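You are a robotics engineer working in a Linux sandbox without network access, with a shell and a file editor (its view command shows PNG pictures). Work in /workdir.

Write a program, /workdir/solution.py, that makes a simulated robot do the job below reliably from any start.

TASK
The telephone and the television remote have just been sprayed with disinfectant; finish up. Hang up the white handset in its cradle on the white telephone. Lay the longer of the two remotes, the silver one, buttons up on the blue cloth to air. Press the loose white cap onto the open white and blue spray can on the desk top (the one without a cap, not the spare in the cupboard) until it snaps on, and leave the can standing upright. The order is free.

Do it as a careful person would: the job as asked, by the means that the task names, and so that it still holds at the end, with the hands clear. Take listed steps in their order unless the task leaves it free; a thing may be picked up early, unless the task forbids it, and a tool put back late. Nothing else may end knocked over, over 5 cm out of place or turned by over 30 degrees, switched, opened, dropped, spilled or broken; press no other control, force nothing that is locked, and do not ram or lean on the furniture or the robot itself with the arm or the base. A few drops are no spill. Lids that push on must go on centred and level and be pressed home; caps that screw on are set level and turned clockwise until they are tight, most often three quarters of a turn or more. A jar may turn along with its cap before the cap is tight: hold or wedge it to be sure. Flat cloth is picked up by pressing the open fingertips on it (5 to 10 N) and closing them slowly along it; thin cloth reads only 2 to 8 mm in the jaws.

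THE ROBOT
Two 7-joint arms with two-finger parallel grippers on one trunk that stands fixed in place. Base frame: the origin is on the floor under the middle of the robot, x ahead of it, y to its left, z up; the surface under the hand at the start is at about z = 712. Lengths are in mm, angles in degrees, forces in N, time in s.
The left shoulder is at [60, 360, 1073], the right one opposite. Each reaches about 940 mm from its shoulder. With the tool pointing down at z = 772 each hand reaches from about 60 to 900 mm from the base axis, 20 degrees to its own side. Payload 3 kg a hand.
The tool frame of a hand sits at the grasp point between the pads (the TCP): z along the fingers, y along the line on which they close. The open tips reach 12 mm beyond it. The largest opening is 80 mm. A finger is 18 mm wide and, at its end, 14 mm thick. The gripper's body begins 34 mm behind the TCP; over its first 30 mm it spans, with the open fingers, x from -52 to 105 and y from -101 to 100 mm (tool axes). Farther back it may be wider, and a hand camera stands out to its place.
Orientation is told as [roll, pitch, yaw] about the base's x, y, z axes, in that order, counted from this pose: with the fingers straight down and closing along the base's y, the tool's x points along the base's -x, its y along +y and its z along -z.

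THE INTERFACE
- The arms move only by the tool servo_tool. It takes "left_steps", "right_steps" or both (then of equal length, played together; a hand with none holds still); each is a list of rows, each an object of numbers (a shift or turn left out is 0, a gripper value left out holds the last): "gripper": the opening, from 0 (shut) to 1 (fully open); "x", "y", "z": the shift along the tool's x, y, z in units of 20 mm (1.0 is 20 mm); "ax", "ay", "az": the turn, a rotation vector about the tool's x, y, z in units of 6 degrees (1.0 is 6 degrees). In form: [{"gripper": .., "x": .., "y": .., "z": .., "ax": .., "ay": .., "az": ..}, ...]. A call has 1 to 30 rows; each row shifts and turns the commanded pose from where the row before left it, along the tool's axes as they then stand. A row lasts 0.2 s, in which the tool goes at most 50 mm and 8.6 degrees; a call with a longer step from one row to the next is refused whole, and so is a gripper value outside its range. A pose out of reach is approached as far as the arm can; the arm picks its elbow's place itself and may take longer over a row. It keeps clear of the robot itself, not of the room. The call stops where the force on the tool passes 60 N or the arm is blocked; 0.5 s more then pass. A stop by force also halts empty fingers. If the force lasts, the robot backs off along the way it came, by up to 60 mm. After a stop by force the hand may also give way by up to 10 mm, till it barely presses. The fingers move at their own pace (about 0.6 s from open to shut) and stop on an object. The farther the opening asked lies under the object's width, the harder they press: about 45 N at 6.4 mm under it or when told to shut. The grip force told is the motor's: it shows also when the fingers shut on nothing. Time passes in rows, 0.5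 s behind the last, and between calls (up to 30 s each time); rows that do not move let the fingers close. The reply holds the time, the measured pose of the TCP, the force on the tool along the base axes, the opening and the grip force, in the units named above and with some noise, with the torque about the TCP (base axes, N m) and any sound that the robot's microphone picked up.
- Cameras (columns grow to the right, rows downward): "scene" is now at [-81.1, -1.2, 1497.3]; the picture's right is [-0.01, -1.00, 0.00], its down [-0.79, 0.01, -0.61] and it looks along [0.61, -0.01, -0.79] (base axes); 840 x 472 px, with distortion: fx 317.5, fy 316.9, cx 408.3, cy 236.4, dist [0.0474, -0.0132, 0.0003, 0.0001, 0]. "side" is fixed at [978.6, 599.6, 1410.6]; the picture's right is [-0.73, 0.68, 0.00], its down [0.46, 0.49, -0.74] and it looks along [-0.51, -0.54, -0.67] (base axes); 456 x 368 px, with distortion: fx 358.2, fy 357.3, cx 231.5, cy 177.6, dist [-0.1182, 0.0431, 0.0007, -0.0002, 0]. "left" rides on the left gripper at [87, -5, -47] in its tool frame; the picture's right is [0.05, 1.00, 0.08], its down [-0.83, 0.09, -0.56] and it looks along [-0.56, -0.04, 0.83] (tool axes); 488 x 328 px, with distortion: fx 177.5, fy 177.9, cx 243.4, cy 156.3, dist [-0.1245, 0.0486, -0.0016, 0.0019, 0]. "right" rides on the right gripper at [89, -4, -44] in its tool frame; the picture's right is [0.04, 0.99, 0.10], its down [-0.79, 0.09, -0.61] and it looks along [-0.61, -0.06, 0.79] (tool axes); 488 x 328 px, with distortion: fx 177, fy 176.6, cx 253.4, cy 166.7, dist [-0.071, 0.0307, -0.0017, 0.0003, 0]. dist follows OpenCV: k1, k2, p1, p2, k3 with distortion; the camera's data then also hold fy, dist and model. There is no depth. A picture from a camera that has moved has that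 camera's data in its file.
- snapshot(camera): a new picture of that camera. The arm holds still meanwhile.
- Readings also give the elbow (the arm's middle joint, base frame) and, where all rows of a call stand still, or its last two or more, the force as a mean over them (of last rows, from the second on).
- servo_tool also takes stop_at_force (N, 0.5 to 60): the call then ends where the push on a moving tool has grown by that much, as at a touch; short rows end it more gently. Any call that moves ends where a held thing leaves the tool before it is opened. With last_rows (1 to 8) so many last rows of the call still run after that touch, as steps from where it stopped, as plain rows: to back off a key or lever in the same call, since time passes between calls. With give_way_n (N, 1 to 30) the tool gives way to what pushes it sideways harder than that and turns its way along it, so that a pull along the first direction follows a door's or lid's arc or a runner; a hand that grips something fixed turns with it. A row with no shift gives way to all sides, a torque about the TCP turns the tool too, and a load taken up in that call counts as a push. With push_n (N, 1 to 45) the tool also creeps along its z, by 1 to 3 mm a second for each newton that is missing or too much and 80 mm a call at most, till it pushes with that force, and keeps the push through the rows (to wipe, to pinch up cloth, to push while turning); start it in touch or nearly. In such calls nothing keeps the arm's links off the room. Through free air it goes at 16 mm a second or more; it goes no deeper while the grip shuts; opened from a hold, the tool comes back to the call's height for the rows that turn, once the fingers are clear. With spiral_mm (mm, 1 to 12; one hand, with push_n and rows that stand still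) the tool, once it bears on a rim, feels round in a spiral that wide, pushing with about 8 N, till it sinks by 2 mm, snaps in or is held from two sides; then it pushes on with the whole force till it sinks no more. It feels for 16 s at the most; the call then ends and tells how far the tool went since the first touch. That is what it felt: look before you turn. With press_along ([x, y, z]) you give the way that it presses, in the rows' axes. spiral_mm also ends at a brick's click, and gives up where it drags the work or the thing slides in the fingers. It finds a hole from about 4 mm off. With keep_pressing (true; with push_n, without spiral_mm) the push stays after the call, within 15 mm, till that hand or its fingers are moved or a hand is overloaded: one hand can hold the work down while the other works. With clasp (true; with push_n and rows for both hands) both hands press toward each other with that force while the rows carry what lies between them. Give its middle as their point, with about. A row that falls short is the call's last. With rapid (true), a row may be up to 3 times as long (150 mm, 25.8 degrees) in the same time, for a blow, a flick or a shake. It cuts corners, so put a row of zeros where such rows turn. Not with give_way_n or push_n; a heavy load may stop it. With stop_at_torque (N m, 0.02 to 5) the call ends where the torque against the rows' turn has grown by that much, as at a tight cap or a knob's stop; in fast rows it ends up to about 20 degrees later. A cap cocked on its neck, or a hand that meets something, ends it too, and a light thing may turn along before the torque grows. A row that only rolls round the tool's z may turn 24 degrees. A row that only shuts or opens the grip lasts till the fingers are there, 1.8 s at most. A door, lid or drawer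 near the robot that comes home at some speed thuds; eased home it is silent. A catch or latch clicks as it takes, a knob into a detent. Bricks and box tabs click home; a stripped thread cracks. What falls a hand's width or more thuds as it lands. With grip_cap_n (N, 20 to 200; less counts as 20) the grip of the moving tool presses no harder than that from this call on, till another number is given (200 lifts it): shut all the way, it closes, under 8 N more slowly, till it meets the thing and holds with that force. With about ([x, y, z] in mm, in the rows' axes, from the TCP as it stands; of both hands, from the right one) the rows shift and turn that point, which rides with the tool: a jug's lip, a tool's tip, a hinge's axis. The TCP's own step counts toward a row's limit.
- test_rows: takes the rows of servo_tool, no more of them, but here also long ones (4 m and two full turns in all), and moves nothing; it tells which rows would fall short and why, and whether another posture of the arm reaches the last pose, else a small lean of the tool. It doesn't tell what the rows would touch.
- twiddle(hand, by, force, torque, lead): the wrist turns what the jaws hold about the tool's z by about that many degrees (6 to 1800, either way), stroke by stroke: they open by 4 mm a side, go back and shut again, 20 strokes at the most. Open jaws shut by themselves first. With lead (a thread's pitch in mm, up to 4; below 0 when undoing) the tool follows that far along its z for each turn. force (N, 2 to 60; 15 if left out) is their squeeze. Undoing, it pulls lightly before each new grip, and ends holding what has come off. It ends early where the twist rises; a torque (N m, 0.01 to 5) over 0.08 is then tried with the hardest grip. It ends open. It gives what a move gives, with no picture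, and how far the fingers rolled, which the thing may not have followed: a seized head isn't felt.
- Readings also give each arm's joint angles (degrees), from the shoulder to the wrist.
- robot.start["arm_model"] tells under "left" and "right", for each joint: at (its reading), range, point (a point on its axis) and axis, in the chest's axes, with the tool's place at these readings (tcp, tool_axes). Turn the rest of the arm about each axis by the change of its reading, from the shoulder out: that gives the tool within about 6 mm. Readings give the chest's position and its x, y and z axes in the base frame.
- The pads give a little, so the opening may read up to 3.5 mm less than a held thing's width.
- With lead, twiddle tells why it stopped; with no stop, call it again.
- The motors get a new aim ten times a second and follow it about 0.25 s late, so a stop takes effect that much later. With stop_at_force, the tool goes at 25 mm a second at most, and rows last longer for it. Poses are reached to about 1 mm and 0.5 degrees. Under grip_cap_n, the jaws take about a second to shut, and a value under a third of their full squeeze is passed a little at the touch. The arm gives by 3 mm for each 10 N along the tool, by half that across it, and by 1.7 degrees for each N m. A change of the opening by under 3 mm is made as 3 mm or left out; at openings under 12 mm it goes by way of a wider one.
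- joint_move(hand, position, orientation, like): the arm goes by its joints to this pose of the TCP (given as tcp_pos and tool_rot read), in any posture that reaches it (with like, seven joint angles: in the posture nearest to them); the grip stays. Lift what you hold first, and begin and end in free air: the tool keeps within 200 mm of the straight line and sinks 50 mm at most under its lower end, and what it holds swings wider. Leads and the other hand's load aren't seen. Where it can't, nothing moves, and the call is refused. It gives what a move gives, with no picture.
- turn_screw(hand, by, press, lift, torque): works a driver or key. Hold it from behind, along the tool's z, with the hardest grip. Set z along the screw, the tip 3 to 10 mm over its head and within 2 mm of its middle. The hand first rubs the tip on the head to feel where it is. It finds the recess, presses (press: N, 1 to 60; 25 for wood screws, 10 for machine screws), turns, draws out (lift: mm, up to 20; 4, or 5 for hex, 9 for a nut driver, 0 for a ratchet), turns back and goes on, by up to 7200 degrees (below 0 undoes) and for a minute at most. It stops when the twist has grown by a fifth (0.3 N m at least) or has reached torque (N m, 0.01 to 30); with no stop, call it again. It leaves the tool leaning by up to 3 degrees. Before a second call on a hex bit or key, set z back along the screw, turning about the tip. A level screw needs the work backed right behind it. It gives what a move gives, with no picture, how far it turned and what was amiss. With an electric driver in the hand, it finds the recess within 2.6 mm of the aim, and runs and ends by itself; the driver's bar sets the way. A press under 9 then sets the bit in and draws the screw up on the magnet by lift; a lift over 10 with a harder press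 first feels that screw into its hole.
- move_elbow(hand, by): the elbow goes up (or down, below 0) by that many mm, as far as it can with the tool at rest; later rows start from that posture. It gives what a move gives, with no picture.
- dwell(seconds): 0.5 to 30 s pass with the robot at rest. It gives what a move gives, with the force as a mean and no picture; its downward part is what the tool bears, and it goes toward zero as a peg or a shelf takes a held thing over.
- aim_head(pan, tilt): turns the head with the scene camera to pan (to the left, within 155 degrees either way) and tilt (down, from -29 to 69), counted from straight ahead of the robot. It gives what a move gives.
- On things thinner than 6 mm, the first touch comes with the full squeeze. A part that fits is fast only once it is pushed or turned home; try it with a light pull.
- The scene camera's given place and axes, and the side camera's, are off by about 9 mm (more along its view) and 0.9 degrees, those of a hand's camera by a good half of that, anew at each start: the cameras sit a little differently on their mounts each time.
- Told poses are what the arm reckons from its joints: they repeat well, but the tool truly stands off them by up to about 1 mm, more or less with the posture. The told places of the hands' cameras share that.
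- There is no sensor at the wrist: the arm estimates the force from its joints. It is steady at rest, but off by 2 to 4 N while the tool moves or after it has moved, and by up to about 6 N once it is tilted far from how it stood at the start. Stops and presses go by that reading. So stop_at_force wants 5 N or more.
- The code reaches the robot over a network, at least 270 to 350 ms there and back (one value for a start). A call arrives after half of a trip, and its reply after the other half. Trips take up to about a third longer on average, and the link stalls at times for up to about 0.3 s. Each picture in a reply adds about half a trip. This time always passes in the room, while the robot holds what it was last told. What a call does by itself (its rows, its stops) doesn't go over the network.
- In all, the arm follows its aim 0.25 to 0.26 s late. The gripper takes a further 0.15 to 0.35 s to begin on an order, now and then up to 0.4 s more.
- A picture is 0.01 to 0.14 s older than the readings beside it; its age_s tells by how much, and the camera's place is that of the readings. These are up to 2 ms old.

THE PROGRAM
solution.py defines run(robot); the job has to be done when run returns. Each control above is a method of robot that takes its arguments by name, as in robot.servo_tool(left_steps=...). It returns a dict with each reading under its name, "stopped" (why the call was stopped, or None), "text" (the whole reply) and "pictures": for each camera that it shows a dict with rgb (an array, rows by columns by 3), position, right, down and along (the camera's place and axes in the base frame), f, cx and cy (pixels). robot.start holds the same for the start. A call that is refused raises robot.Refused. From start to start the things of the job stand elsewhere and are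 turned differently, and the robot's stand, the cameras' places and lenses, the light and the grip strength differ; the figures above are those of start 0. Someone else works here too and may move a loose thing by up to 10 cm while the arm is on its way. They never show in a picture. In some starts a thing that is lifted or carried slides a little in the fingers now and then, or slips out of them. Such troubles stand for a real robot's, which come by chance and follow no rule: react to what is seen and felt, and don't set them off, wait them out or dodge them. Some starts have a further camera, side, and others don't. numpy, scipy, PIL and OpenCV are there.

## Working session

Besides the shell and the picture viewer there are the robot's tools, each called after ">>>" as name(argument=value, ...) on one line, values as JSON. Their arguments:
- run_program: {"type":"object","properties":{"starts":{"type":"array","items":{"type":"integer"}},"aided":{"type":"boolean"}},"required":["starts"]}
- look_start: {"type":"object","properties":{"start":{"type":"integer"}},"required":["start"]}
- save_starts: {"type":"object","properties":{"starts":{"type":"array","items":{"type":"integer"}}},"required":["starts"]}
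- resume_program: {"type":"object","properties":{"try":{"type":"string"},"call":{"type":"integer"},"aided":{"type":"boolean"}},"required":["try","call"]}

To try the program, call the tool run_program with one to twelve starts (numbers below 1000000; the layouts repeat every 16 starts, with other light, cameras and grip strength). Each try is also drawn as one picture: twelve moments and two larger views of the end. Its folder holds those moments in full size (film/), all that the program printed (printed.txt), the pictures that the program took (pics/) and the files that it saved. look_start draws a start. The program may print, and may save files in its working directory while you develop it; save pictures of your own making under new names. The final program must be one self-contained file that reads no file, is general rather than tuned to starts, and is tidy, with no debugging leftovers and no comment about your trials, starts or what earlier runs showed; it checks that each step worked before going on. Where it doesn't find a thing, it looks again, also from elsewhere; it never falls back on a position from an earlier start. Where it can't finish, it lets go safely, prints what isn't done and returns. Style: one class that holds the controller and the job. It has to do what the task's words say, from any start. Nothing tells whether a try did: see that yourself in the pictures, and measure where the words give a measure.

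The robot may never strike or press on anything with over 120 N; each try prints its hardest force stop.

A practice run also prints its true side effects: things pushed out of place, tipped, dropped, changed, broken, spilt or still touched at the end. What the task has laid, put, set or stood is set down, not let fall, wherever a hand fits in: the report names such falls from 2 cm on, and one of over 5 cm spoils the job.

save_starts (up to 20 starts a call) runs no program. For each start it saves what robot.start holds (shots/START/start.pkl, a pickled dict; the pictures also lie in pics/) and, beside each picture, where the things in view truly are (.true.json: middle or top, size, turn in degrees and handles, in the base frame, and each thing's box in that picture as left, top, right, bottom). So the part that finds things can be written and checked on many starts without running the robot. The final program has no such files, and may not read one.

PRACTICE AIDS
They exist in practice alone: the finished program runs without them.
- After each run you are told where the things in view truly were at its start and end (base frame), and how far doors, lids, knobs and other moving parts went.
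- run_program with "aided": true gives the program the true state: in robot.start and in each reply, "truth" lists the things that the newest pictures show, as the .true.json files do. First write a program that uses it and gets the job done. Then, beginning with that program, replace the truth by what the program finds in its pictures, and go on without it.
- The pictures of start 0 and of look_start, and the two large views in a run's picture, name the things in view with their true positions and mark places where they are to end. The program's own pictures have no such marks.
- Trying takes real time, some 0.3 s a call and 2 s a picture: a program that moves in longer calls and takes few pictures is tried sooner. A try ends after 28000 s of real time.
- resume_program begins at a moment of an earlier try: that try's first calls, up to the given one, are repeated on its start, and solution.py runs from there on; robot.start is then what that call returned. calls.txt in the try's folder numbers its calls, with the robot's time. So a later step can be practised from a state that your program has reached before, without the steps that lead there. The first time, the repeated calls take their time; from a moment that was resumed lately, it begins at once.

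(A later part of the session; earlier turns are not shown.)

```bash
cd /workdir && sed -n 1,330p dev/p4.py
```

```text
# ---------------------------------------------------------------- the job

STEPS = {"handset": "hanging up the handset", "cap": "capping the spray can",
         "remote": "laying the remote on the cloth"}
BASE_OF = {"handset": "phone", "cap": "can", "remote": "cloth"}
SEATS = {"phone": CRADLE, "can": CAP_SEAT, "cloth": 4.5 * UP}
PARKED = {hand: tool_pose([330, 600 * side, 1150], 0) for hand, side in SIDE.items()}
SURVEY = [(-80, 260, 0, 10), (90, 220, -90, 25), (70, 20, -175, 35), (-120, 20, -60, 0)]  # x, y, yaw, pitch
HOME = {"handset": Record(sound="click", forces=(10, 15)), "cap": Record(sound="snap", forces=(14, 20, 26, 32, 38, 45))}
RUN_UPS = [(-150, 60, 0), (-150, 0, 0), (-80, 0, 0)]
TRIES = 7


def debug(*words):  # DEBUG
    with open("debug.txt", "a") as file:  # DEBUG
        print(*words, file=file)  # DEBUG


class DeskJob:
    """The controller and the job. A step that goes wrong raises RuntimeError and is tried anew."""

    def __init__(self, robot):
        self.robot = robot
        self.now = robot.start
        self.mounts = {}
        self.desk, self.scale = 750.0, 1.06
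        self.middle = np.array([650.0, 0.0, self.desk])
        self.things = {}
        self.clutter = np.zeros((0, 3))
        self.load = None
        self.handled, self.gone_home = set(), set()

    def run(self):
        undone = list(STEPS)
        if self.keep_trying(self.get_bearings, 2):
            undone = [kind for kind in STEPS if not self.keep_trying(partial(self.work_on, kind), TRIES)]
        self.withdraw()
        print("Not done: " + "; ".join(STEPS[kind] for kind in undone) if undone else "All done.")

    def keep_trying(self, step, tries):
        """Repeat a step till it reports success. It is told whether the try before went wrong."""
        troubled = False
        for _ in range(tries):
            try:
                if step(troubled):
                    return True
                troubled = False
            except (RuntimeError, self.robot.Refused) as trouble:
                print(f"Trouble: {trouble}")
                debug("TROUBLE", self.now["t"], trouble)
                self.withdraw()
                troubled = True
        return False

    # ------------------------------------------------------------ moving

    def call(self, control, **arguments):
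        self.now = getattr(self.robot, control)(**arguments)
        self.gone_home |= {kind for kind, home in HOME.items() if home.sound in str(self.now.get("heard"))}
        if self.now.get("heard"):  # DEBUG
            debug("heard", self.now["t"], self.now["heard"])
        if self.load and ("left the tool" in str(self.now["stopped"]) or self.opening(self.load.hand) < 10):
            kind = self.give_up_load().held.kind
            self.things[kind] = at_height(self.things[kind], self.desk)
            raise RuntimeError(f"the {kind} slipped out of the fingers")

    def opening(self, hand):
        return self.now[f"{hand}_gripper_width"]

    def pose(self, hand):
        return tool_pose(self.now[f"{hand}_tcp_pos"], *self.now[f"{hand}_tool_rot"][::-1])

    def travel_height(self):
        return self.desk + BOUNDS["can"][1, 2] * self.scale + 75

    def steer(self, hand, goal, step, touch):
        start = self.pose(hand)
        swing = np.linalg.norm(angles_of(hand, goal) - angles_of(hand, start))
        count = max(np.linalg.norm(goal.pos - start.pos) / step, swing / 7.5)
        shares = np.linspace(0, 1, int(count * (1 if touch else 1.5)) + 2)
        poses = between(hand, start, goal, shares if touch else shares ** 2 * (3 - 2 * shares))
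        rows = rows_through([start, *(drawn_in(hand, pose, FULL_STRETCH + 1) for pose in poses[1:])])
        for first in range(0, len(rows), 30):
            self.call("servo_tool", **{f"{hand}_steps": rows[first:first + 30]},
                      **({"stop_at_force": touch} if touch else {}))
            if self.now["stopped"]:
                if touch and "as much as was asked" in self.now["stopped"]:
                    return True
                raise RuntimeError(self.now["stopped"])
        self.call("dwell", seconds=0.5)
        return False

    def move(self, hand, goal, step=45.0, touch=None):
        """Go to a pose in rows of at most step mm. With touch, stop at that force and return True."""
        for _ in range(2):
            if self.steer(hand, goal, step, touch):
                return True
            miss = relative(drawn_in(hand, goal, FULL_STRETCH + 1), self.pose(hand))
            if np.linalg.norm(miss.pos) < 4:
                break
            debug("missed", hand, self.now["t"], miss.pos.round(1), turn_of(miss.axes).round(1), goal.pos.round())
        if np.linalg.norm(miss.pos) > 12 or np.linalg.norm(turn_of(miss.axes)) > 5:
            raise RuntimeError(f"the {hand} hand did not get where it was sent")
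        return False

    def ease_to(self, hand, goal):
        """Go to a pose among the things, where nothing should be touched on the way."""
        if self.move(hand, goal, step=10, touch=10):
            raise RuntimeError(f"the {hand} hand met something on its way")

    def rise(self, hand):
        if self.pose(hand).pos[2] < self.travel_height() - 10:
            self.move(hand, at_height(self.pose(hand), self.travel_height()), step=30)

    def travel(self, hand, goal):
        """Take the empty hand over the things to a high pose, with the other hand out of the way."""
        self.park(OTHER[hand])
        self.rise(hand)
        self.move(hand, drawn_in(hand, goal))

    def park(self, hand):
        if np.linalg.norm(self.pose(hand).pos - PARKED[hand].pos) > 20:
            self.rise(hand)
            self.move(hand, PARKED[hand])
            self.set_opening(hand, FULL_OPENING)

    def set_opening(self, hand, opening):
        if abs(opening - self.opening(hand)) > 1:
            self.call("servo_tool", **{f"{hand}_steps": [{"gripper": opening / FULL_OPENING}]})

    def press(self, hand, force, rows=({"z": 0.0},) * 3):
        """Push straight down with this force, through the rows."""
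        down = self.pose(hand).axes.T @ -UP
        self.call("servo_tool", **{f"{hand}_steps": list(rows)}, push_n=force, press_along=down.tolist())

    def can_follow(self, hand, waypoints):
        poses = [self.pose(hand)]
        for waypoint in waypoints:
            legs = between(hand, poses[-1], waypoint, np.linspace(0.2, 1, 5))
            poses += [drawn_in(hand, pose, FULL_STRETCH + 1) for pose in legs]
        return "fall short" not in self.robot.test_rows(**{f"{hand}_steps": rows_through(poses)})["text"]

    def withdraw(self):
        """Put back whatever is still held, and park both hands."""
        for action in (self.put_back, self.leave_here, *(partial(self.park, hand) for hand in [*SIDE] * 2)):
            try:
                action()
            except (RuntimeError, self.robot.Refused) as trouble:
                print(f"Trouble while withdrawing: {trouble}")

    # ------------------------------------------------------------ looking

    def look(self, camera):
        """A new view, with the robot's own parts masked."""
        view = make_view(camera, self.robot.snapshot(camera=camera)["pictures"][camera])
        remount(view, self.mounts.get(camera, np.zeros(6)))
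        for hand in SIDE:
            pose = self.pose(hand)
            boxes = finger_boxes(self.opening(hand)) + ([PALM] if hand == camera else HAND_BOXES)
            for box in boxes:
                blank(view, pose.pos + box_points(box, 1.5 if self.mounts else 6) @ pose.axes.T)
            if hand != camera:
                arm = arm_at(hand, pose)
                joints = [arm.flange, arm.wrist, self.now[f"{hand}_elbow"], SHOULDER[hand]]
                for ends in zip(joints, joints[1:]):
                    blank(view, np.vstack([box_points((end, end), 65) for end in ends]))
        return view

    def head_view(self, point):
        self.call("aim_head", pan=heading(point), tilt=47.0)
        self.call("dwell", seconds=0.5)
        return self.look("scene")

    def hand_view(self, hand, point, swing=0.0):
        """A view of a point from above, with the camera swung round it by this angle."""
        yaw = heading(point - SHOULDER[hand]) - SIDE[hand] * swing
        above = tool_pose(point - 30 * turn(UP * yaw)[:, 0], yaw, 15)
        self.travel(hand, drawn_in(hand, at_height(above, self.travel_height() + 15), EASY_STRETCH + 20))
        return self.look(hand)

    def views_of(self, point):
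        """Views of a point from three sides by the nearer hand, and one from the head."""
        hand = min(SIDE, key=lambda hand: max(level_distance(point, SHOULDER[hand]), 800)
                   + 0.1 * level_distance(point, self.pose(hand).pos))
        views = [self.hand_view(hand, point, swing) for swing in (110, 30, -60)]
        return views + [self.head_view(point)]

    def survey_views(self):
        for hand in SIDE:
            self.park(hand)
        views = [self.head_view(self.middle)]
        centre = np.array([340 + 0.4 * self.middle[0], 0.7 * self.middle[1], self.travel_height() + 15])
        for (hand, side), (x, y, yaw, pitch) in product(SIDE.items(), SURVEY):
            self.travel(hand, tool_pose(centre + [x, side * y, 0], side * yaw, pitch))
            views.append(self.look(hand))
        return views

    def whole_desk(self, step=4.0):
        return grid(self.middle, (400, 640), step, self.desk)

    def spot_cloth(self):
        """Find the cloth from the head and from a hand; the two sight lines give its height."""
        sights = []
        for aside in (0, 300, -300):
            head = self.head_view(self.middle + [0, aside, 0])
            cloth = find_cloth([head], self.whole_desk(), self.scale)
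            if cloth:
                hand = self.hand_view("left", cloth.pos + [60, 100 + aside / 4, 0], 70)
                again = find_cloth([hand], grid(cloth.pos, (300, 300), 4, self.desk), self.scale)
                if again:
                    sights = [(head.pos, cloth.pos), (hand.pos, again.pos)]
                    break
                self.park("left")
        if not sights:
            raise RuntimeError("the blue cloth is not to be seen")
        across = [np.eye(3) - np.outer(unit(end - eye), unit(end - eye)) for eye, end in sights]
        return np.linalg.solve(sum(across), sum(matrix @ eye for matrix, (eye, _) in zip(across, sights)))

    def get_bearings(self, _troubled):
        """Measure the cameras' mounts, the desk's height and the workplace's scale; find the things."""
        for hand in SIDE:
            self.park(hand)
        cloth = self.spot_cloth()
        self.middle, self.desk = cloth + [200, -150, 0], float(np.clip(cloth[2], 620, 870))
        views = self.survey_views()
        pairs = match_patches(views, self.whole_desk(1.5) + UP * 12)
        if len(pairs) < 60:
            raise RuntimeError("the cameras' pictures don't match up")
        self.mounts = solve_mounts(views, pairs)
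        self.desk = lowest_level(views, pairs, self.desk)
        sized = [self.find(kind, views, self.whole_desk(), growth=0.05) for kind in ("handset", "phone", "cap")]
        if not any(sized):
            raise RuntimeError("none of the white things is to be seen")
        self.scale = float(np.median([thing.scale for thing in sized if thing]))
        self.take_stock(views, [*STEPS, *BASE_OF.values()])
        debug("bearings", round(self.desk, 1), round(self.scale, 3), {k: t.pos.round().tolist() for k, t in self.things.items() if t and "can" in k})
        return True

    def take_stock(self, views, kinds):
        """Find these things anywhere on the desk, along with what stands and lies in the way."""
        desk = self.whole_desk()
        for kind in kinds:
            self.things[kind] = self.find(kind, views, desk)
        self.things["green can"] = next(iter(candidates(views, "green can", desk, self.scale)), None)
        known = [thing for thing in self.things.values() if thing and thing.kind != "black can"]
        front = min(thing.pos[0] for thing in known) + 40
        for number, can in enumerate(candidates(views, "black can", desk[desk[:, 0, 0] > front], self.scale, 3)):
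            apart = all(gap_between(thing, box_of(thing), can.pos[None]) > 60 for thing in known)
            self.things[f"black can {number}"] = can if apart and can.likeness > 0.12 else None
        light, _ = top_view(views, desk + UP * 8)
        patches = desk[binary_opening(light > 0.35, iterations=4)][::5] + UP * 8
        self.clutter = patches[[all(gap_between(thing, box_of(thing), point[None]) > 30 for thing in known)
                                for point in patches]]

    def find(self, kind, views, area, growth=0.0):
        """Search an area of the desk for a thing; None if it isn't there."""
        if kind == "cloth":
            return find_cloth(views, area, self.scale)
        moves = freedoms(shift=10, rise=0.7, yaw=5, growth=growth)
        fits = []
        for guess in candidates(views, kind, area, self.scale):
            fit = fit_outline(views, guess, moves)
            if kind in self.handled and fit.support < 0.9:
                others = [fit_outline(views, pose, freedoms(10, 2, 5, 8)) for pose in tumbled(guess)]
                fit = max([fit, *others], key=lambda other: other.support + 0.08 * (other is fit))
            fits.append(fit)
        best = max(fits, key=lambda fit: fit.support * np.sqrt(fit.likeness), default=None)
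        debug("find", kind, [(f.pos.round(1).tolist(), round(lean_of(f)), round(f.support, 2), round(float(f.likeness), 2)) for f in fits if f is best or f.support > 0.35])
        if best is None or best.support < 0.47:
            return None
        return fit_outline(views, right_way_round(views, best), moves, (3, 2))

    def follow(self, thing, views, support=0.45):
        """A thing's pose anew, if the views show it about where it was; else None."""
        if thing.kind == "cloth":
            return find_cloth(views, grid(thing.pos, (260, 260), 4, self.desk), self.scale)
        spatial = len(views) > 1
        fit = fit_outline(views, thing, freedoms(3, 1.5 * spatial, 0.7 * spatial, 1.5), (8, 5, 3, 2, 2))
        if spatial and fit.support < 0.7:
            loose = fit_outline(views, fit, freedoms(6, 6, 6, 3), (12, 8, 8, 5, 5, 3, 2, 2))
            fit = loose if loose.support > fit.support + 0.1 else fit
        debug("follow", self.now["t"], thing.kind, fit.pos.round(1), (fit.pos - thing.pos).round(1), round(heading(fit.axes[:, 0]), 1), "lean", round(lean_of(fit), 1), round(fit.support, 2), fit.seen)
        return fit if fit.support > support and fit.seen > 20 else None

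    def locate(self, *kinds):
        """Look afresh at these things; search nearby, then the whole desk, for any that has gone."""
        views, aim = [], None
        for kind in kinds:
            last, found = self.things.get(kind), None
            if last:
                if aim is None or level_distance(aim, last.pos) > 120:
                    views, aim = self.views_of(last.pos), last.pos
                found = self.follow(last, views) or self.find(kind, views, grid(last.pos, (230, 230), 4, self.desk))
            self.things[kind] = found
            if not found:
                views, aim = self.survey_views(), None
                self.take_stock(views, [kind])
            if not self.things[kind]:
                raise RuntimeError(f"the {kind} is not to be seen")
            if kind == "remote":
                self.things[kind].buttons_up = shows_buttons(views, self.things[kind])
            views = [without(view, self.things[kind]) for view in views]

    # ------------------------------------------------------------ planning

    def obstacles(self, kind):
        others = [thing for thing in self.things.values() if thing and thing.kind not in (kind, "cloth")]
        return Record(desk=self.desk, things=[surface_of(thing) for thing in others])

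    def goals_of(self, thing):
        """The poses in which a thing may end, each with a cost."""
        base = levelled(self.things[BASE_OF[thing.kind]])
        seat = changed(thing, pos=placed(base, SEATS[base.kind]), axes=base.axes, cost=0.0, base=base.kind, slid=False)
        if thing.kind == "handset":
            return [seat]
        if thing.kind == "cap":
            return [changed(seat, axes=turn(UP * yaw)) for yaw in range(0, 360, 20)]
        for hand in SIDE:
            self.park(hand)
        around = grid(base.pos + [80, 0, 0], (160, 200), 4, self.desk + 10)
        light, blue = top_view([self.head_view(base.pos)], around)
        cord = around[(light > 0.45) & (blue < 0.15)]
        cord = cord[[gap_between(thing, box_of(thing), point[None]) > 15 for point in cord]]
        goals = []
        for x, y, yaw in product((0, -14, 14), (0, -14, 14), range(0, 360, 15)):
            goal = changed(seat, pos=seat.pos + [x, y, 0], axes=base.axes @ turn(UP * yaw))
            crowding = max(20 - gap_between(goal, box_of(goal), cord), 0)
            goal.cost = (x * x + y * y) / 60 + (wrap(yaw - 45, 90) / 30) ** 2 + (crowding / 3) ** 2
```

```bash
cd /workdir && sed -n 331,800p dev/p4.py
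```

```text
            goals.append(goal)
        return sorted(goals, key=lambda goal: goal.cost)

    def taken_ground(self, kind):
        """Points of everything on the desk but this thing."""
        cloth = [surface_of(self.things["cloth"])] if self.things["cloth"] else []
        return np.vstack([*self.obstacles(kind).things, self.clutter, *cloth])

    def free_poses(self, thing, attitudes, step):
        """Poses of a thing on the bare desk, within the rectangle that the things of the job span."""
        spread = np.vstack([surface_of(self.things[kind]) for kind in [*STEPS, *BASE_OF.values()] if self.things[kind]])
        points = grid(thing.pos, (450, 450), step, self.desk).reshape(-1, 3)
        points = points[((points > spread.min(0) + [90, 0, -50]) & (points < spread.max(0) + [0, 50, 0])).all(1)]
        taken = self.taken_ground(thing.kind)
        models = [resting(thing, axes, np.zeros(3)) for axes in attitudes]
        poses = (changed(model, pos=model.pos + point, base=None, slid=False) for point, model in product(points, models))
        return [pose for pose in poses if gap_between(pose, box_of(pose), taken) > 0.4 * step]

    def stops_for(self, thing, goal):
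        """Poses in which a thing may be left on its way to a goal, each with a cost."""
        faces, step = ([np.eye(3), turn([0, 90, 0])], 75) if thing.kind == "cap" else ([thing.axes], 30)
        stops = self.free_poses(thing, [turn(UP * yaw) @ face for yaw, face in product(range(0, 360, 20), faces)], step)
        for stop in stops:
            stop.cost = 22 + (level_distance(stop.pos, thing.pos) + level_distance(stop.pos, goal.pos)) / 60
            if thing.kind == "handset":
                stop.cost += self.cord_cost(thing, stop) + (np.linalg.norm(turn_of(relative(goal, stop).axes)) / 45) ** 2
        return [stop for stop in stops if stop.cost < np.inf]

    def cord_cost(self, handset, stop):
        """A cost for the cord lying under the handset at a stop; infinite if it's short or sweeps a can."""
        socket = placed(self.things["phone"], CORD_SOCKET)
        before, after = (np.linspace(socket, placed(pose, CORD_PLUG), 15) for pose in (handset, stop))
        if level_distance(socket, after[-1]) > max(level_distance(socket, before[-1]), 310 * self.scale):
            return np.inf
        cans = np.reshape([thing.pos for thing in self.things.values() if thing and thing.kind in CAN_FRONT], (-1, 3))
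        gaps = [cdist(cord, cans).min(initial=500) for cord in np.linspace(before, after, 6)]
        if min(gaps) < min(gaps[0] - 5, 55):
            return np.inf
        cups = placed(stop, [(-67, 0, 0), (67, 0, 0)])
        return (max(60 - cdist(cups, np.vstack([before[:11], after[:11]])).min(), 0) / 15) ** 2

    def ways_of(self, thing, obstacles):
        """Ways to move a thing to its goal or, where that is awkward, to a better place to take it from."""
        goals, grasps = self.goals_of(thing), workable(thing, grasps_of(thing), obstacles)
        ways = transfers(thing, grasps, goals, obstacles)
        if ways and ways[0].cost < 30:
            return ways
        stops = self.stops_for(thing, goals[0])
        if thing.kind == "handset":
            taken = self.taken_ground(thing.kind)
            slides = [changed(stop, slid=True) for stop in stops if slides_freely(thing, stop, taken)]
            short = [stop for stop in slides
                     if level_distance(stop.pos, thing.pos) < 220 and stop.axes[:, 0] @ thing.axes[:, 0] > 0.4]
            ways += relays(thing, workable(thing, presses_on(thing), obstacles), short, goals, obstacles)
            stops = slides + [changed(stop, cost=stop.cost + 20) for stop in stops]
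        return ways + relays(thing, varied(grasps), stops, goals, obstacles)

    def plan(self, kind):
        """The cheapest way to move a thing that the arm can follow."""
        thing, obstacles = levelled(self.things[kind]), self.obstacles(kind)
        for way in sorted(self.ways_of(thing, obstacles), key=lambda way: way.cost)[:60]:
            grasp = way.grasp
            start, end = carried(thing, grasp), carried(way.goal, grasp)
            high = [at_height(pose, self.travel_height()) for pose in (start, end)]
            if not way.goal.slid:
                waypoints = [high[0], start, *high, end]
            elif way_is_clear(grasp.hand, start, end, held_by(grasp, thing), grasp.opening, obstacles, 2):
                waypoints = [high[0], start, end, high[1]]
            else:
                continue
            self.park(OTHER[grasp.hand])
            ok = self.can_follow(grasp.hand, waypoints)
            debug("plan", kind, ok, grasp.hand, "slid" * way.goal.slid, "cost", round(way.cost), "at", grasp.pos.round(), grasp.width and round(grasp.width), angles_of(grasp.hand, start).round(), angles_of(grasp.hand, end).round(), "to", way.goal.pos.round(), round(heading(way.goal.axes[:, 0])), round(lean_of(way.goal)), way.goal.base, round(arm_at(grasp.hand, start).stretch), round(arm_at(grasp.hand, end).stretch))
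            if ok:
                return way
        raise RuntimeError(f"neither hand has a free way to move the {kind}")

    # ------------------------------------------------------------ handling

    def work_on(self, kind, troubled):
        """Make one move toward a step's end, look at the outcome, and tell whether the step is done."""
        base = BASE_OF[kind]
        if troubled or not (self.things[kind] and self.things[base] and self.things[kind].sure):
            self.locate(kind, base)
            if self.is_done(kind):
                return True
        way = self.plan(kind)
        if kind in HOME and self.in_place(kind):
            self.press_on_top(kind, way.grasp)
        elif way.goal.slid:
            self.slide(kind, way)
        else:
            self.take(kind, way.grasp)
            self.put(way.goal)
        self.locate(*([kind, base] if way.goal.base else [kind]))
        return self.is_done(kind)

    def in_place(self, kind):
        thing, base = self.things[kind], levelled(self.things[BASE_OF[kind]])
        off = thing.pos - placed(base, SEATS[base.kind])
        debug("in place?", self.now["t"], kind, off.round(1), round(lean_of(thing), 1), self.gone_home, getattr(thing, "buttons_up", None))
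        return np.hypot(*off[:2]) < (35 if kind == "remote" else 6) and abs(off[2]) < 5 and lean_of(thing) < 5

    def is_done(self, kind):
        return self.in_place(kind) and (kind in self.gone_home if kind in HOME else self.things[kind].buttons_up)

    def approach(self, kind, grasp):
        """Bring the hand to just over a grasp, checking on the way that the thing is still there."""
        hand = grasp.hand
        self.handled.add(kind)
        self.travel(hand, at_height(carried(levelled(self.things[kind]), grasp), self.travel_height()))
        self.set_opening(hand, grasp.opening)
        for height in (90, 35, 22):
            seen = self.follow(self.things[kind], [self.look(hand)], 0.35)
            if not seen:
                raise RuntimeError(f"the {kind} is no longer where it was")
            self.things[kind] = seen
            self.ease_to(hand, raised(carried(levelled(seen), grasp), height))

    def drag(self, hand, pose, force):
        """Go level to a pose while pressing down."""
        start = self.pose(hand)
        poses = between(hand, start, at_height(pose, start.pos[2]), np.linspace(0, 1, 31))
        self.press(hand, force, rows_through(poses))

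    def slide(self, kind, way):
        """Draw a thing over the desk, in the grip or under the fingertips, so that its cord can't get under it."""
        hand = way.grasp.hand
        if way.grasp.width:
            self.take(kind, way.grasp)
            self.drag(hand, self.tool_for(way.goal), 6)
            debug("dragged", (carried(self.pose(hand), self.load.held).pos - way.goal.pos).round(1), self.now[f"{hand}_force"])
            self.let_go()
            return
        self.approach(kind, way.grasp)
        if not self.move(hand, raised(carried(levelled(self.things[kind]), way.grasp), -6), step=3, touch=5):
            raise RuntimeError(f"the fingertips missed the {kind}")
        self.drag(hand, carried(way.goal, way.grasp), 9)
        self.things[kind] = way.goal
        self.stand_clear(hand)

    def press_on_top(self, kind, grasp):
        """Press a thing home with the shut fingertips."""
        hand, pose = grasp.hand, carried(levelled(self.things[kind]), grasp)
        self.travel(hand, at_height(pose, self.travel_height()))
        self.set_opening(hand, 0)
        if self.move(hand, pose, step=3, touch=5):
            self.press_home(hand, kind)
        self.stand_clear(hand)

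    def stand_clear(self, hand):
        self.move(hand, raised(self.pose(hand), 40), step=10)
        self.rise(hand)
        self.set_opening(hand, FULL_OPENING)

    def take(self, kind, grasp):
        self.approach(kind, grasp)
        self.gone_home.discard(kind)
        hand, thing = grasp.hand, levelled(self.things[kind])
        self.ease_to(hand, carried(thing, grasp))
        self.set_opening(hand, 0)
        self.load = Record(hand=hand, opening=grasp.opening, held=held_by(grasp, thing),
                           origin=changed(thing, base=None))
        debug("take", kind, self.opening(hand), round(grasp.width, 1), self.now[f"{hand}_finger_force"], relative(carried(thing, grasp), self.pose(hand)).pos.round(1))
        if abs(self.opening(hand) - grasp.width) > 6:
            self.let_go()
            raise RuntimeError(f"the fingers did not close properly on the {kind}")

    def give_up_load(self):
        """Note where the held thing is as it leaves the hand."""
        load, self.load = self.load, None
        self.things[load.held.kind] = carried(self.pose(load.hand), load.held)
        return load

    def let_go(self):
        if self.load:
            load = self.give_up_load()
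            self.set_opening(load.hand, load.opening)
            self.stand_clear(load.hand)

    def put_back(self):
        if self.load:
            self.put(self.load.origin)

    def leave_here(self):
        """Lower whatever is held till it rests on something, and let go."""
        if self.load:
            try:
                self.move(self.load.hand, at_height(self.pose(self.load.hand), self.desk), step=5, touch=6)
            finally:
                self.let_go()

    def tool_for(self, goal):
        """The tool pose that brings the held thing to this pose."""
        return carried(goal, relative(self.load.held, Record(pos=np.zeros(3), axes=np.eye(3))))

    def check_load(self):
        """Measure how the held thing now sits in the fingers; returns the view, with it masked."""
        view, tool, held = self.look(self.load.hand), self.pose(self.load.hand), self.load.held
        x, y, z = tool.axes.T
        still = np.zeros(3)
        moves = [np.r_[shift, spin, 0] for shift, spin in
                 ((4 * x, still), (0.8 * y, still), (4 * z, still), (still, 3 * y), (still, 0.7 * z))]
        fits = []
        for pitch, along, out in product((0, -7, 7, -14, 14, -22, 22), (0, -7, 7), (0, 6)):
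            guess = carried(tool, carried(Record(pos=np.array([along, 0, out]), axes=turn([0, pitch, 0])), held))
            fit = relative(tool, fit_outline([view], guess, moves, (5, 4, 3, 2, 2)))
            slid = relative(held, fit)
            fits.append(changed(fit, merit=fit.support - 0.005 * np.linalg.norm([*slid.pos, *turn_of(slid.axes)])))
            if fit.support > 0.93:
                break
        best = max(fits, key=lambda fit: fit.merit)
        debug("load", self.now["t"], (best.pos - held.pos).round(1), turn_of(best.axes @ held.axes.T).round(1), round(best.support, 2), round(fits[0].support, 2))
        if best.support > 0.4:
            self.load.held = best
        return without(view, carried(tool, self.load.held))

    def check_base(self, goal, view):
        """Make sure that the phone or can is still under the held thing; returns the goal anew."""
        hand, before = self.load.hand, self.things[goal.base]
        base = self.follow(before, [view], 0.35)
        if not base:
            over = self.pose(hand)
            self.move(hand, changed(over, pos=over.pos - 130 * unit(over.axes[:, 0] * [1, 1, 0]) + 20 * UP), step=25)
            base = self.follow(before, [self.check_load()], 0.35)
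            self.move(hand, over, step=25)
        if not base:
            raise RuntimeError(f"the {goal.base} is no longer where it was")
        self.things[goal.base] = base
        return carried(levelled(base), relative(levelled(before), goal))

    def carry_over(self, goal, clearance, cord_pull):
        """Lift the held thing as little as will clear everything, and carry it over its goal.

        The handset comes in low from behind, so that its cord trails it instead of lying under it.
        """
        hand, held = self.load.hand, self.load.held
        start, end = self.pose(hand), self.tool_for(raised(goal, clearance))
        is_clear = partial(way_is_clear, hand, held=held, opening=self.load.opening,
                           obstacles=self.obstacles(held.kind), margin=22)
        z = max(start.pos[2] + 45, end.pos[2], self.desk + (150 if held.kind == "handset" else 0))
        while z < self.travel_height() and not is_clear(at_height(start, z), at_height(end, z)):
            z += 15
        self.move(hand, raised(start, 30), step=8)
        self.move(hand, at_height(start, z), step=20)
        self.move(hand, at_height(end, z), step=25)
        debug("carry", self.now["t"], round(z - self.desk), self.now[f"{hand}_force"])
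        for offset in RUN_UPS if goal.base == "phone" else ():
            behind = changed(goal, pos=placed(goal, offset))
            low = self.tool_for(raised(behind, clearance))
            span = level_distance(placed(behind, CORD_PLUG), placed(self.things["phone"], CORD_SOCKET))
            high = at_height(low, max(z, self.desk + np.sqrt(max((cord_pull * self.scale) ** 2 - span ** 2, 0))))
            if is_clear(self.pose(hand), high) and is_clear(high, low) and is_clear(low, end):
                self.move(hand, high, step=25)
                debug("run-up", offset, round(high.pos[2] - self.desk), self.now[f"{hand}_force"])
                self.check_load()
                self.move(hand, self.tool_for(raised(behind, clearance + 30)), step=20)
                self.ease_to(hand, self.tool_for(raised(behind, clearance)))
                break
        self.check_load()
        self.ease_to(hand, self.tool_for(raised(goal, clearance)))

    def set_down(self, goal, cord_pull=0.0):
        """Carry the held thing to a goal and lower it by touch; tells whether it got all the way down."""
        hand, kind = self.load.hand, self.load.held.kind
        rim = self.scale * (BOUNDS["can"][1, 2] - CAP_SEAT[2] if goal.base == "can" else 8)
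        self.carry_over(goal, rim + 35, cord_pull)
        view = self.check_load()
        if goal.base in ("phone", "can"):
            goal = self.check_base(goal, view)
        self.gone_home.discard(kind)
        if self.move(hand, self.tool_for(raised(goal, rim + 12)), step=5, touch=8):
            debug("met early", self.now["t"], (carried(self.pose(hand), self.load.held).pos - goal.pos).round(1))
            return False
        self.check_load()
        self.ease_to(hand, self.tool_for(raised(goal, rim + 12)))
        touched = self.move(hand, self.tool_for(raised(goal, -8)), step=2.5, touch=5)
        debug("touch", self.now["t"], kind, touched, (carried(self.pose(hand), self.load.held).pos - goal.pos).round(1), self.now[f"{hand}_force"])
        if not touched or self.height_over(goal) > 12:
            return False
        self.press(hand, 7)
        debug("put", self.now["t"], kind, (carried(self.pose(hand), self.load.held).pos - goal.pos).round(1), self.now[f"{hand}_force"])
        return self.height_over(goal) < 4

    def height_over(self, goal):
        return carried(self.pose(self.load.hand), self.load.held).pos[2] - goal.pos[2]

    def slip_off(self, goal):
        """Draw the held thing off whatever it has come down on, to the bare desk beside its goal."""
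        hand, obstacles, taken = self.load.hand, self.obstacles(goal.kind), self.taken_ground(goal.kind)
        for x, y in ((40, 0), (80, 0), (40, 50), (40, -50), (-40, 0)):
            spot = changed(goal, pos=goal.pos + turn(UP * heading(goal.axes[:, 0])) @ [x, y, 0])
            if (self.height_over(goal) < 20 and gap_between(spot, box_of(spot), taken) > 8
                    and strain(hand, self.tool_for(spot), self.load.opening, obstacles) < np.inf):
                self.drag(hand, self.tool_for(spot), 6)
                self.check_load()
                debug("slip off", x, y, round(self.height_over(goal), 1))
                if self.height_over(goal) < 4:
                    return True
        return False

    def put(self, goal):
        """Set the held thing down at a goal, press it home and let go. On the desk, a spot nearby will do."""
        hand, kind = self.load.hand, self.load.held.kind
        if goal.base:
            is_down = any(self.set_down(goal, cord_pull) for cord_pull in (270, 305, 340))
        else:
            is_down = self.set_down(goal) or self.slip_off(goal)
        if not is_down:
            raise RuntimeError(f"the {kind} does not come down on the {goal.base or 'desk'}")
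        if kind in HOME and goal.base:
            self.press_home(hand, kind)
        self.let_go()

    def press_home(self, hand, kind):
        """Press harder and harder till the thing is heard to go home, then ease off."""
        for force in HOME[kind].forces:
            if kind not in self.gone_home:
                self.press(hand, force)
                debug("press", force, self.pose(hand).pos, self.now[f"{hand}_force"])
        if kind not in self.gone_home:
            self.steer(hand, raised(self.pose(hand), -6), step=1, touch=7)
            debug("press more", self.pose(hand).pos, self.now[f"{hand}_force"])
        self.press(hand, 4)
        debug("eased", self.pose(hand).pos, self.now[f"{hand}_force"])


class Recorder:  # DEBUG
    def __init__(self, robot):  # DEBUG
        self.robot, self.start, self.Refused = robot, robot.start, robot.Refused  # DEBUG
        self.note("start", {}, robot.start)  # DEBUG
    def note(self, name, arguments, reply):  # DEBUG
        import pickle  # DEBUG
        pictures = {c: {k: v for k, v in p.items() if k != "rgb"} for c, p in (reply.get("pictures") or {}).items()}  # DEBUG
        with open("replies.pkl", "ab") as file:  # DEBUG
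            pickle.dump((name, arguments, {**reply, "pictures": pictures}), file)  # DEBUG
        return reply  # DEBUG
    def __getattr__(self, name):  # DEBUG
        return lambda **arguments: self.note(name, arguments, getattr(self.robot, name)(**arguments))  # DEBUG
def run(robot):
    robot = Recorder(robot)  # DEBUG
    DeskJob(robot).run()
```

```bash
cd /workdir/dev; for f in t8.py t7.py t10.py t2.py replay.py data.py lib.py pt.py pm.py crop.py slips.py mk.sh; do echo "=== $f"; cat $f; done; nproc; ls ../runs
```

```text
=== t8.py
import sol,time,sys
from sol import *
from t7 import world
sol.debug=lambda *a:print(*a[3:]) if a[0]=='plan' else 0
def job(s):
    W=world(s);j=DeskJob(Record(start={'t':0}));j.things={k:W.get(k) for k in SHAPES};j.desk=W['handset'].pos[2];j.scale=W['handset'].scale
    j.park=lambda h:0;j.can_follow=lambda h,w:True;return j
def chain(j,kind):
    t=time.time()
    for k in range(5):
        try: w=j.plan(kind)
        except RuntimeError as e: print(e);break
        j.things[kind]=w.goal
        if w.goal.base: break
    if time.time()-t>8: print('  ',round(time.time()-t,1),'s')
if __name__=='__main__':
  for s in map(int,sys.argv[1:]):
    j=job(s);print('==',s,j.things['handset'].pos.round(),round(heading(j.things['handset'].axes[:,0])));chain(j,'handset')
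=== t7.py
import sol,time
from sol import *
from data import *
from truth import truth
from mont import mont
ims=[]
def world(s):
    T=truth(s+16)|truth(s)
    if s in SETS: T=pickle.load(open(f'/workdir/runs/008_start{s}/log.pkl','rb'))[-1]['truth']
    return {k:true_thing(sol,T,k) for k in SHAPES if NAMES[k] in T}
if __name__=='__main__':
  for s in (2,4,8,13,9,12,14,7):
    W=world(s);im=np.zeros((420,480,3),np.uint8);px=lambda P:(np.c_[(420-P[:,1]),(1080-P[:,0])]*0.55).astype(np.int32)
    for k,t in W.items():
        for part in SHAPES[k]: cv2.polylines(im,[cv2.convexHull(px(placed(t,part)))],True,(255,255,255) if 'green' not in k else (0,255,0))
    t=W['handset'];cv2.circle(im,tuple(px(placed(t,[(-105,0,0)]))[0]),4,(0,255,255),-1)
    for h in SIDE:
        r=np.sqrt(714**2-(t.pos[2]+31+207-1073)**2)+88;cv2.circle(im,tuple(px(SHOULDER[h][None])[0]),int(r*0.55),(0,0,255))
    cv2.putText(im,f"{s} s{t.scale:.2f}",(5,20),0,0.7,(0,255,255));ims.append(im);print(s,t.pos,round(heading(t.axes[:,0])))
  mont(ims,'v.png',4)
=== t10.py
import sys; sys.path.insert(0,'/workdir/dev')
from sol import *
from t7 import world
np.set_printoptions(suppress=True,precision=0)
for s in range(16):
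    W=world(s); cap=W.get('cap')
    if not cap: print(s,'no cap'); continue
    obs=[surface_of(t) for k,t in W.items() if k not in('cap','cloth','handset')]
    can=levelled(W['can']); seat=changed(cap,pos=placed(can,CAP_SEAT),cost=0.0)
    goals=[changed(seat,axes=turn(UP*y)) for y in range(0,360,20)]
    g=workable(cap,grasps_of(cap),obs); w=transfers(cap,g,goals,obs)
    print(s,'cap',cap.pos,'green',W['green can'].pos[:2]-cap.pos[:2],'can',can.pos[:2],len(g),[(x.grasp.hand,round(x.cost),angles_of(x.grasp.hand,carried(cap,x.grasp)),angles_of(x.grasp.hand,carried(x.goal,x.grasp))) for x in w[:1]])
=== t2.py
import sol,time
from sol import *
from data import *
from mont import mont
R={}
for s in SETS:
    d=f'/workdir/runs/008_start{s}'
    A=load(sol,d);V=[v for v in A if v.raw['tag']=='survey'];T=A[-1].raw['truth'];cl=T['blue screen cloth']['centre']
    for kind in SHAPES:
        if kind=='cap': continue
        tt=true_thing(sol,T,kind);t=time.time()
        C=candidates(V,kind,grid((cl[0]+200,cl[1]-200),(400,620),4,tt.pos[2]),tt.scale);t1=time.time()
        out=[]
        if kind[-4:]==' can': out=[f"{c.likeness:.2f} {c.pos[:2]-tt.pos[:2]}" for c in C[:2]]
        else:
          F=sorted([fit_outline(V,c,freedoms(10,1,0,5*(kind not in ROUND),0.002),(12,7,4,2)) for c in C],key=lambda f:-f.support)
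          for f in F[:2]:
            e=np.linalg.norm((f.pos-tt.pos)[:2])
            out.append(f"{'*' if e<15 else ' '}{f.likeness:.2f}/{f.support:.2f}"+(f"(e{e:.1f})" if e<15 else ''))
        R.setdefault(kind,[]).append(f'{s}:'+' '.join(out))
for k in R: print(k,' | '.join(R[k]))
=== replay.py
# replay(run): fake robot that plays back the recorded replies
import pickle,glob,cv2,sys,os
def records(run):
    out=[]
    with open(f'/workdir/runs/{run}/replies.pkl','rb') as f:
        while True:
            try:
                out.append(pickle.load(f)); out[-1][2].setdefault('t',out[-2][2]['t'] if len(out)>1 else 0)
            except EOFError: return out
def with_rgb(run,n,reply):
    for c,p in reply['pictures'].items():
        f=f'/workdir/runs/{run}/pics/{n:03d}_{c}.png'
        if os.path.exists(f): p['rgb']=cv2.imread(f)[...,::-1].copy()
    return reply
class Done(BaseException): pass
class Fake:
    class Refused(Exception): pass
    def __init__(s,run):
        s.run=run; s.R=records(run); s.n=0; s.start=s.R[0][2]
        s.files=sorted((f for f in glob.glob(f'/workdir/runs/{run}/pics/*.png') if not os.path.basename(f).startswith('000')),key=lambda f:int(os.path.basename(f).split('_')[0]))
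        s.snaps=[i for i,r in enumerate(s.R) if r[0]=='snapshot']
    def reply(s,n):
        name,a,r=s.R[n]
        if name=='snapshot':
            r['file']=s.files[s.snaps.index(n)]; r['pictures'][a['camera']]['rgb']=cv2.imread(r['file'])[...,::-1].copy()
        return r
    def __getattr__(s,name):
        def f(**a):
            s.n+=1
            if s.n>=len(s.R) or s.R[s.n][0]!=name: raise Done(f'diverged at {s.n} {name}')
            return s.reply(s.n)
        return f
=== data.py
import pickle,numpy as np,cv2,glob
import calib
np.set_printoptions(suppress=True,precision=2,linewidth=200)
NAMES=dict(cap='white spray cap',can='disinfectant spray can',handset='telephone handset',phone='telephone cradle',remote='television remote',cloth='blue screen cloth');NAMES['green can']='green fogger can';NAMES['black can']='black cleaner cap'
def load(P,d,mount=True):
    m=pickle.load(open(d+'/mount.pkl','rb'));out=[]
    for p in pickle.load(open(d+'/log.pkl','rb')):
        v=P.make_view(p['cam'],p)
        if mount: P.remount(v,m[p['cam']])
        o=calib.make_view(p);calib.remount(o,m[p['cam']]);v.clear=(calib.own_mask(o)>0).astype(np.float32);v.raw=p;out.append(v)
    return out
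SETS=[1,2,3,4,5,6,8,9,11,12,14,15]
def true_thing(P,T,kind):
    t=T[NAMES[kind]];desk=T['blue screen cloth']['centre'][2]-3;desk=min(T[NAMES[k]]['foot_top_z'][0] for k in('can','handset','cap') if NAMES[k] in T)
    s=(T[NAMES['can']]['foot_top_z'][1]-T[NAMES['can']]['foot_top_z'][0])/159
    c=np.array(t.get('centre',t.get('top')),float);yaw=t.get('yaw',0)+(90 if kind in('handset','phone') else 0);R=P.turn([0,0,yaw]);c[2]=desk
    if kind=='phone': c-=R@[0.6*s,44*s,0]
    if kind=='handset': c+=R@[1.5,0,0]
    return P.Record(kind=kind,pos=c,axes=R,scale=s)
=== lib.py
import numpy as np, pickle, os, time, sys, cv2
from scipy.spatial.transform import Rotation as Rot
np.set_printoptions(suppress=True,precision=2,linewidth=200)
DOWN=np.diag([-1.,1.,-1.])
def rot(rpy): return Rot.from_euler('xyz',rpy,degrees=True).as_matrix()@DOWN
class C:
    def __init__(s,robot):
        s.r=robot; s.now=robot.start; s.log=[]; s.T={}; s.up(robot.start)
    def up(s,r):
        for t in r.get('truth',[]): s.T[t['name']]=t
        if 't' in r: s.now=r
        return r
    def pose(s,h): return np.array(s.now[h+'_tcp_pos'],float),rot(s.now[h+'_tool_rot'])
    def rows(s,h,p1,R1,step=40,ang=8):
        p0,R0=s.pose(h); p1=np.array(p1,float)
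        rv=Rot.from_matrix(R0.T@R1).as_rotvec()
        n=int(max(1,np.ceil(np.linalg.norm(p1-p0)/step),np.ceil(np.degrees(np.linalg.norm(rv))/ang)))
        out=[];R=R0
        for i in range(n):
            d=R.T@(p1-p0)/n/20; a=np.degrees(rv)/n/6
            out.append(dict(x=d[0],y=d[1],z=d[2],ax=a[0],ay=a[1],az=a[2])); R=R@Rot.from_rotvec(rv/n).as_matrix()
        return out
    def extra(s):
        known=('stopped','text','t','truth','pictures','chest','head','arm_model')
        return {k:v for k,v in s.now.items() if not (k in known or k.startswith(('left_','right_','chest','head')) or 'joints allow' in k or k.startswith('stopped'))}
    def show(s,h,tag=''):
        n=s.now
        print(tag,n['t'],h,n[h+'_tcp_pos'],n[h+'_tool_rot'],'F',n[h+'_force'],'w',n[h+'_gripper_width'],n[h+'_finger_force'],(n['stopped'] or '')[:75],s.extra() or '')
    def move(s,h,p,R,step=40,ang=8,tag='',**k):
        rows=s.rows(h,p,R,step,ang)
        for i in range(0,len(rows),30):
            s.up(s.r.servo_tool(**{h+'_steps':rows[i:i+30]},**k))
            if s.now['stopped']: break
        s.show(h,tag)
    def servo(s,h,rows,tag='',**k):
        s.up(s.r.servo_tool(**{h+'_steps':rows},**k)); s.show(h,tag)
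    def grip(s,h,g,**k): s.servo(h,[dict(gripper=g)],'grip',**k)
    def snap(s,c):
        r=s.up(s.r.snapshot(camera=c)); p=dict(r['pictures'][c]); p['cam']=c
        p['now']={k:v for k,v in s.now.items() if k not in('pictures','truth')}; p['truth']=dict(s.T)
        s.log.append(p); return p
    def save(s): pickle.dump(s.log,open('log.pkl','wb'))
    def tp(s,n):
        t=s.T[n]; return np.array(t.get('centre',t.get('top')),float)
=== pt.py
# pt.py run cols scale gain times... : snapshots nearest to these robot times
import sys; sys.path.insert(0,'/workdir/dev')
from replay import *; from mont import mont
F=Fake(sys.argv[1]); ims=[]
for t in sys.argv[5:]:
    n=min(F.snaps,key=lambda n:abs(F.R[n][2]['t']-float(t))); i=cv2.imread(F.reply(n)['file'])
    if i.shape[1]>600: i=i[90:418,176:664].copy()
    cv2.putText(i,f"{n} t{F.R[n][2]['t']:.0f}",(5,15),0,0.5,(0,255,255),1); ims.append(i)
mont(ims,'/workdir/dev/v.png',int(sys.argv[2]),float(sys.argv[3]),float(sys.argv[4]))
=== pm.py
# usage: pm.py run cols scale gain call-numbers... (nearest picture at or after each call); all resized to 488x328
import sys,glob,cv2,numpy as np
sys.path.insert(0,'/workdir/dev')
from mont import mont
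fs=sorted(glob.glob(f'/workdir/runs/{sys.argv[1]}/pics/*.png'))
if len(sys.argv)==2:
    T={l.split()[0]:l.split()[1] for l in open(f'/workdir/runs/{sys.argv[1]}/calls.txt')}
    print(' '.join(f.split('/')[-1][:5]+':'+T.get(str(int(f.split('/')[-1][:3])),'0').split('.')[0] for f in fs)); sys.exit()
ims=[]
for n in sys.argv[5:]:
    f=[f for f in fs if int(f.split('/')[-1].split('_')[0])>=int(n)][0]
    i=cv2.imread(f)
    if i.shape[1]>600: i=i[90:418,176:664]
    i=i.copy(); cv2.putText(i,f.split('/')[-1][:-4],(5,15),0,0.5,(0,255,255),1); ims.append(i)
mont(ims,'/workdir/dev/v.png',int(sys.argv[2]),float(sys.argv[3]),float(sys.argv[4]))
=== crop.py
# crop.py run from to x y z half : crops round a point in all snapshots between two calls
import sys; sys.path.insert(0,'/workdir/dev')
from replay import *; import sol, numpy as np; from mont import mont
F=Fake(sys.argv[1]); a,b=map(int,sys.argv[2:4]); P=np.array(sys.argv[4:7],float); half=float(sys.argv[7]); ims=[]
for n in F.snaps:
    if a<=n<=b:
        c=F.R[n][1]['camera']; v=sol.make_view(c,F.reply(n)['pictures'][c]); p=sol.project(v,P[None])[0]
        if not(10<p[0]<v.rgb.shape[1]-10 and 10<p[1]<v.rgb.shape[0]-10): continue
        r=half*v.focal[0]/((P-v.pos)@v.axes[:,2]); g=np.stack(np.meshgrid(*[np.linspace(-r,r,150)]*2),-1)+p
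        i=sol.read(v.rgb,g)[...,::-1]; i=np.clip(i*230/np.percentile(i,99),0,255).astype(np.uint8).copy(); cv2.putText(i,str(n),(2,12),0,0.4,(0,255,255)); ims.append(i)
mont(ims[:16],'/workdir/dev/v.png',8)
=== slips.py
import sys; sys.path.insert(0,'/workdir/dev')
from replay import *
for run in sys.argv[1:]:
    R=records(run)
    for i,(n,a,r) in enumerate(R):
        if 'left the tool' in str(r.get('stopped')):
            h='left' if 'left hand' in r['stopped'] else 'right'
            g=max(k for k in range(i) if R[k][1].get(h+'_steps')==[{'gripper':0.0}])
            print(run,i,'gripped',R[g][2]['t'],R[g][2][h+'_tcp_pos'],'lost',r['t'],r[h+'_tcp_pos'],r.get('heard'))
            seen=set()
            for k in range(i,min(i+80,len(R))):
                for t in R[k][2].get('truth') or []:
                    if t['name'] in('white spray cap','telephone handset','television remote') and R[k][0]=='snapshot' and t['name'] not in seen:
                        seen.add(t['name']); print('  ',k,t['name'],t['centre'],t.get('yaw'),'tilt',t.get('tilt'))
=== mk.sh
#!/bin/sh
cd /workdir/dev; cat p[1-9].py > sol.py; cp sol.py ../solution.py
2
002_start0
004_start0
005_start0
006_start0
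007_start10
007_start16
007_start26
007_start32
007_start42
007_start48
008_start1
008_start11
008_start12
008_start14
008_start15
008_start2
008_start3
008_start4
008_start5
008_start6
008_start8
008_start9
009_start10
009_start26
010_start0
010_start1
011_start1
012_start1
013_start1
013_start2
013_start3
013_start4
013_start5
013_start6
014_start2
014_start3
014_start4
014_start5
014_start6
```

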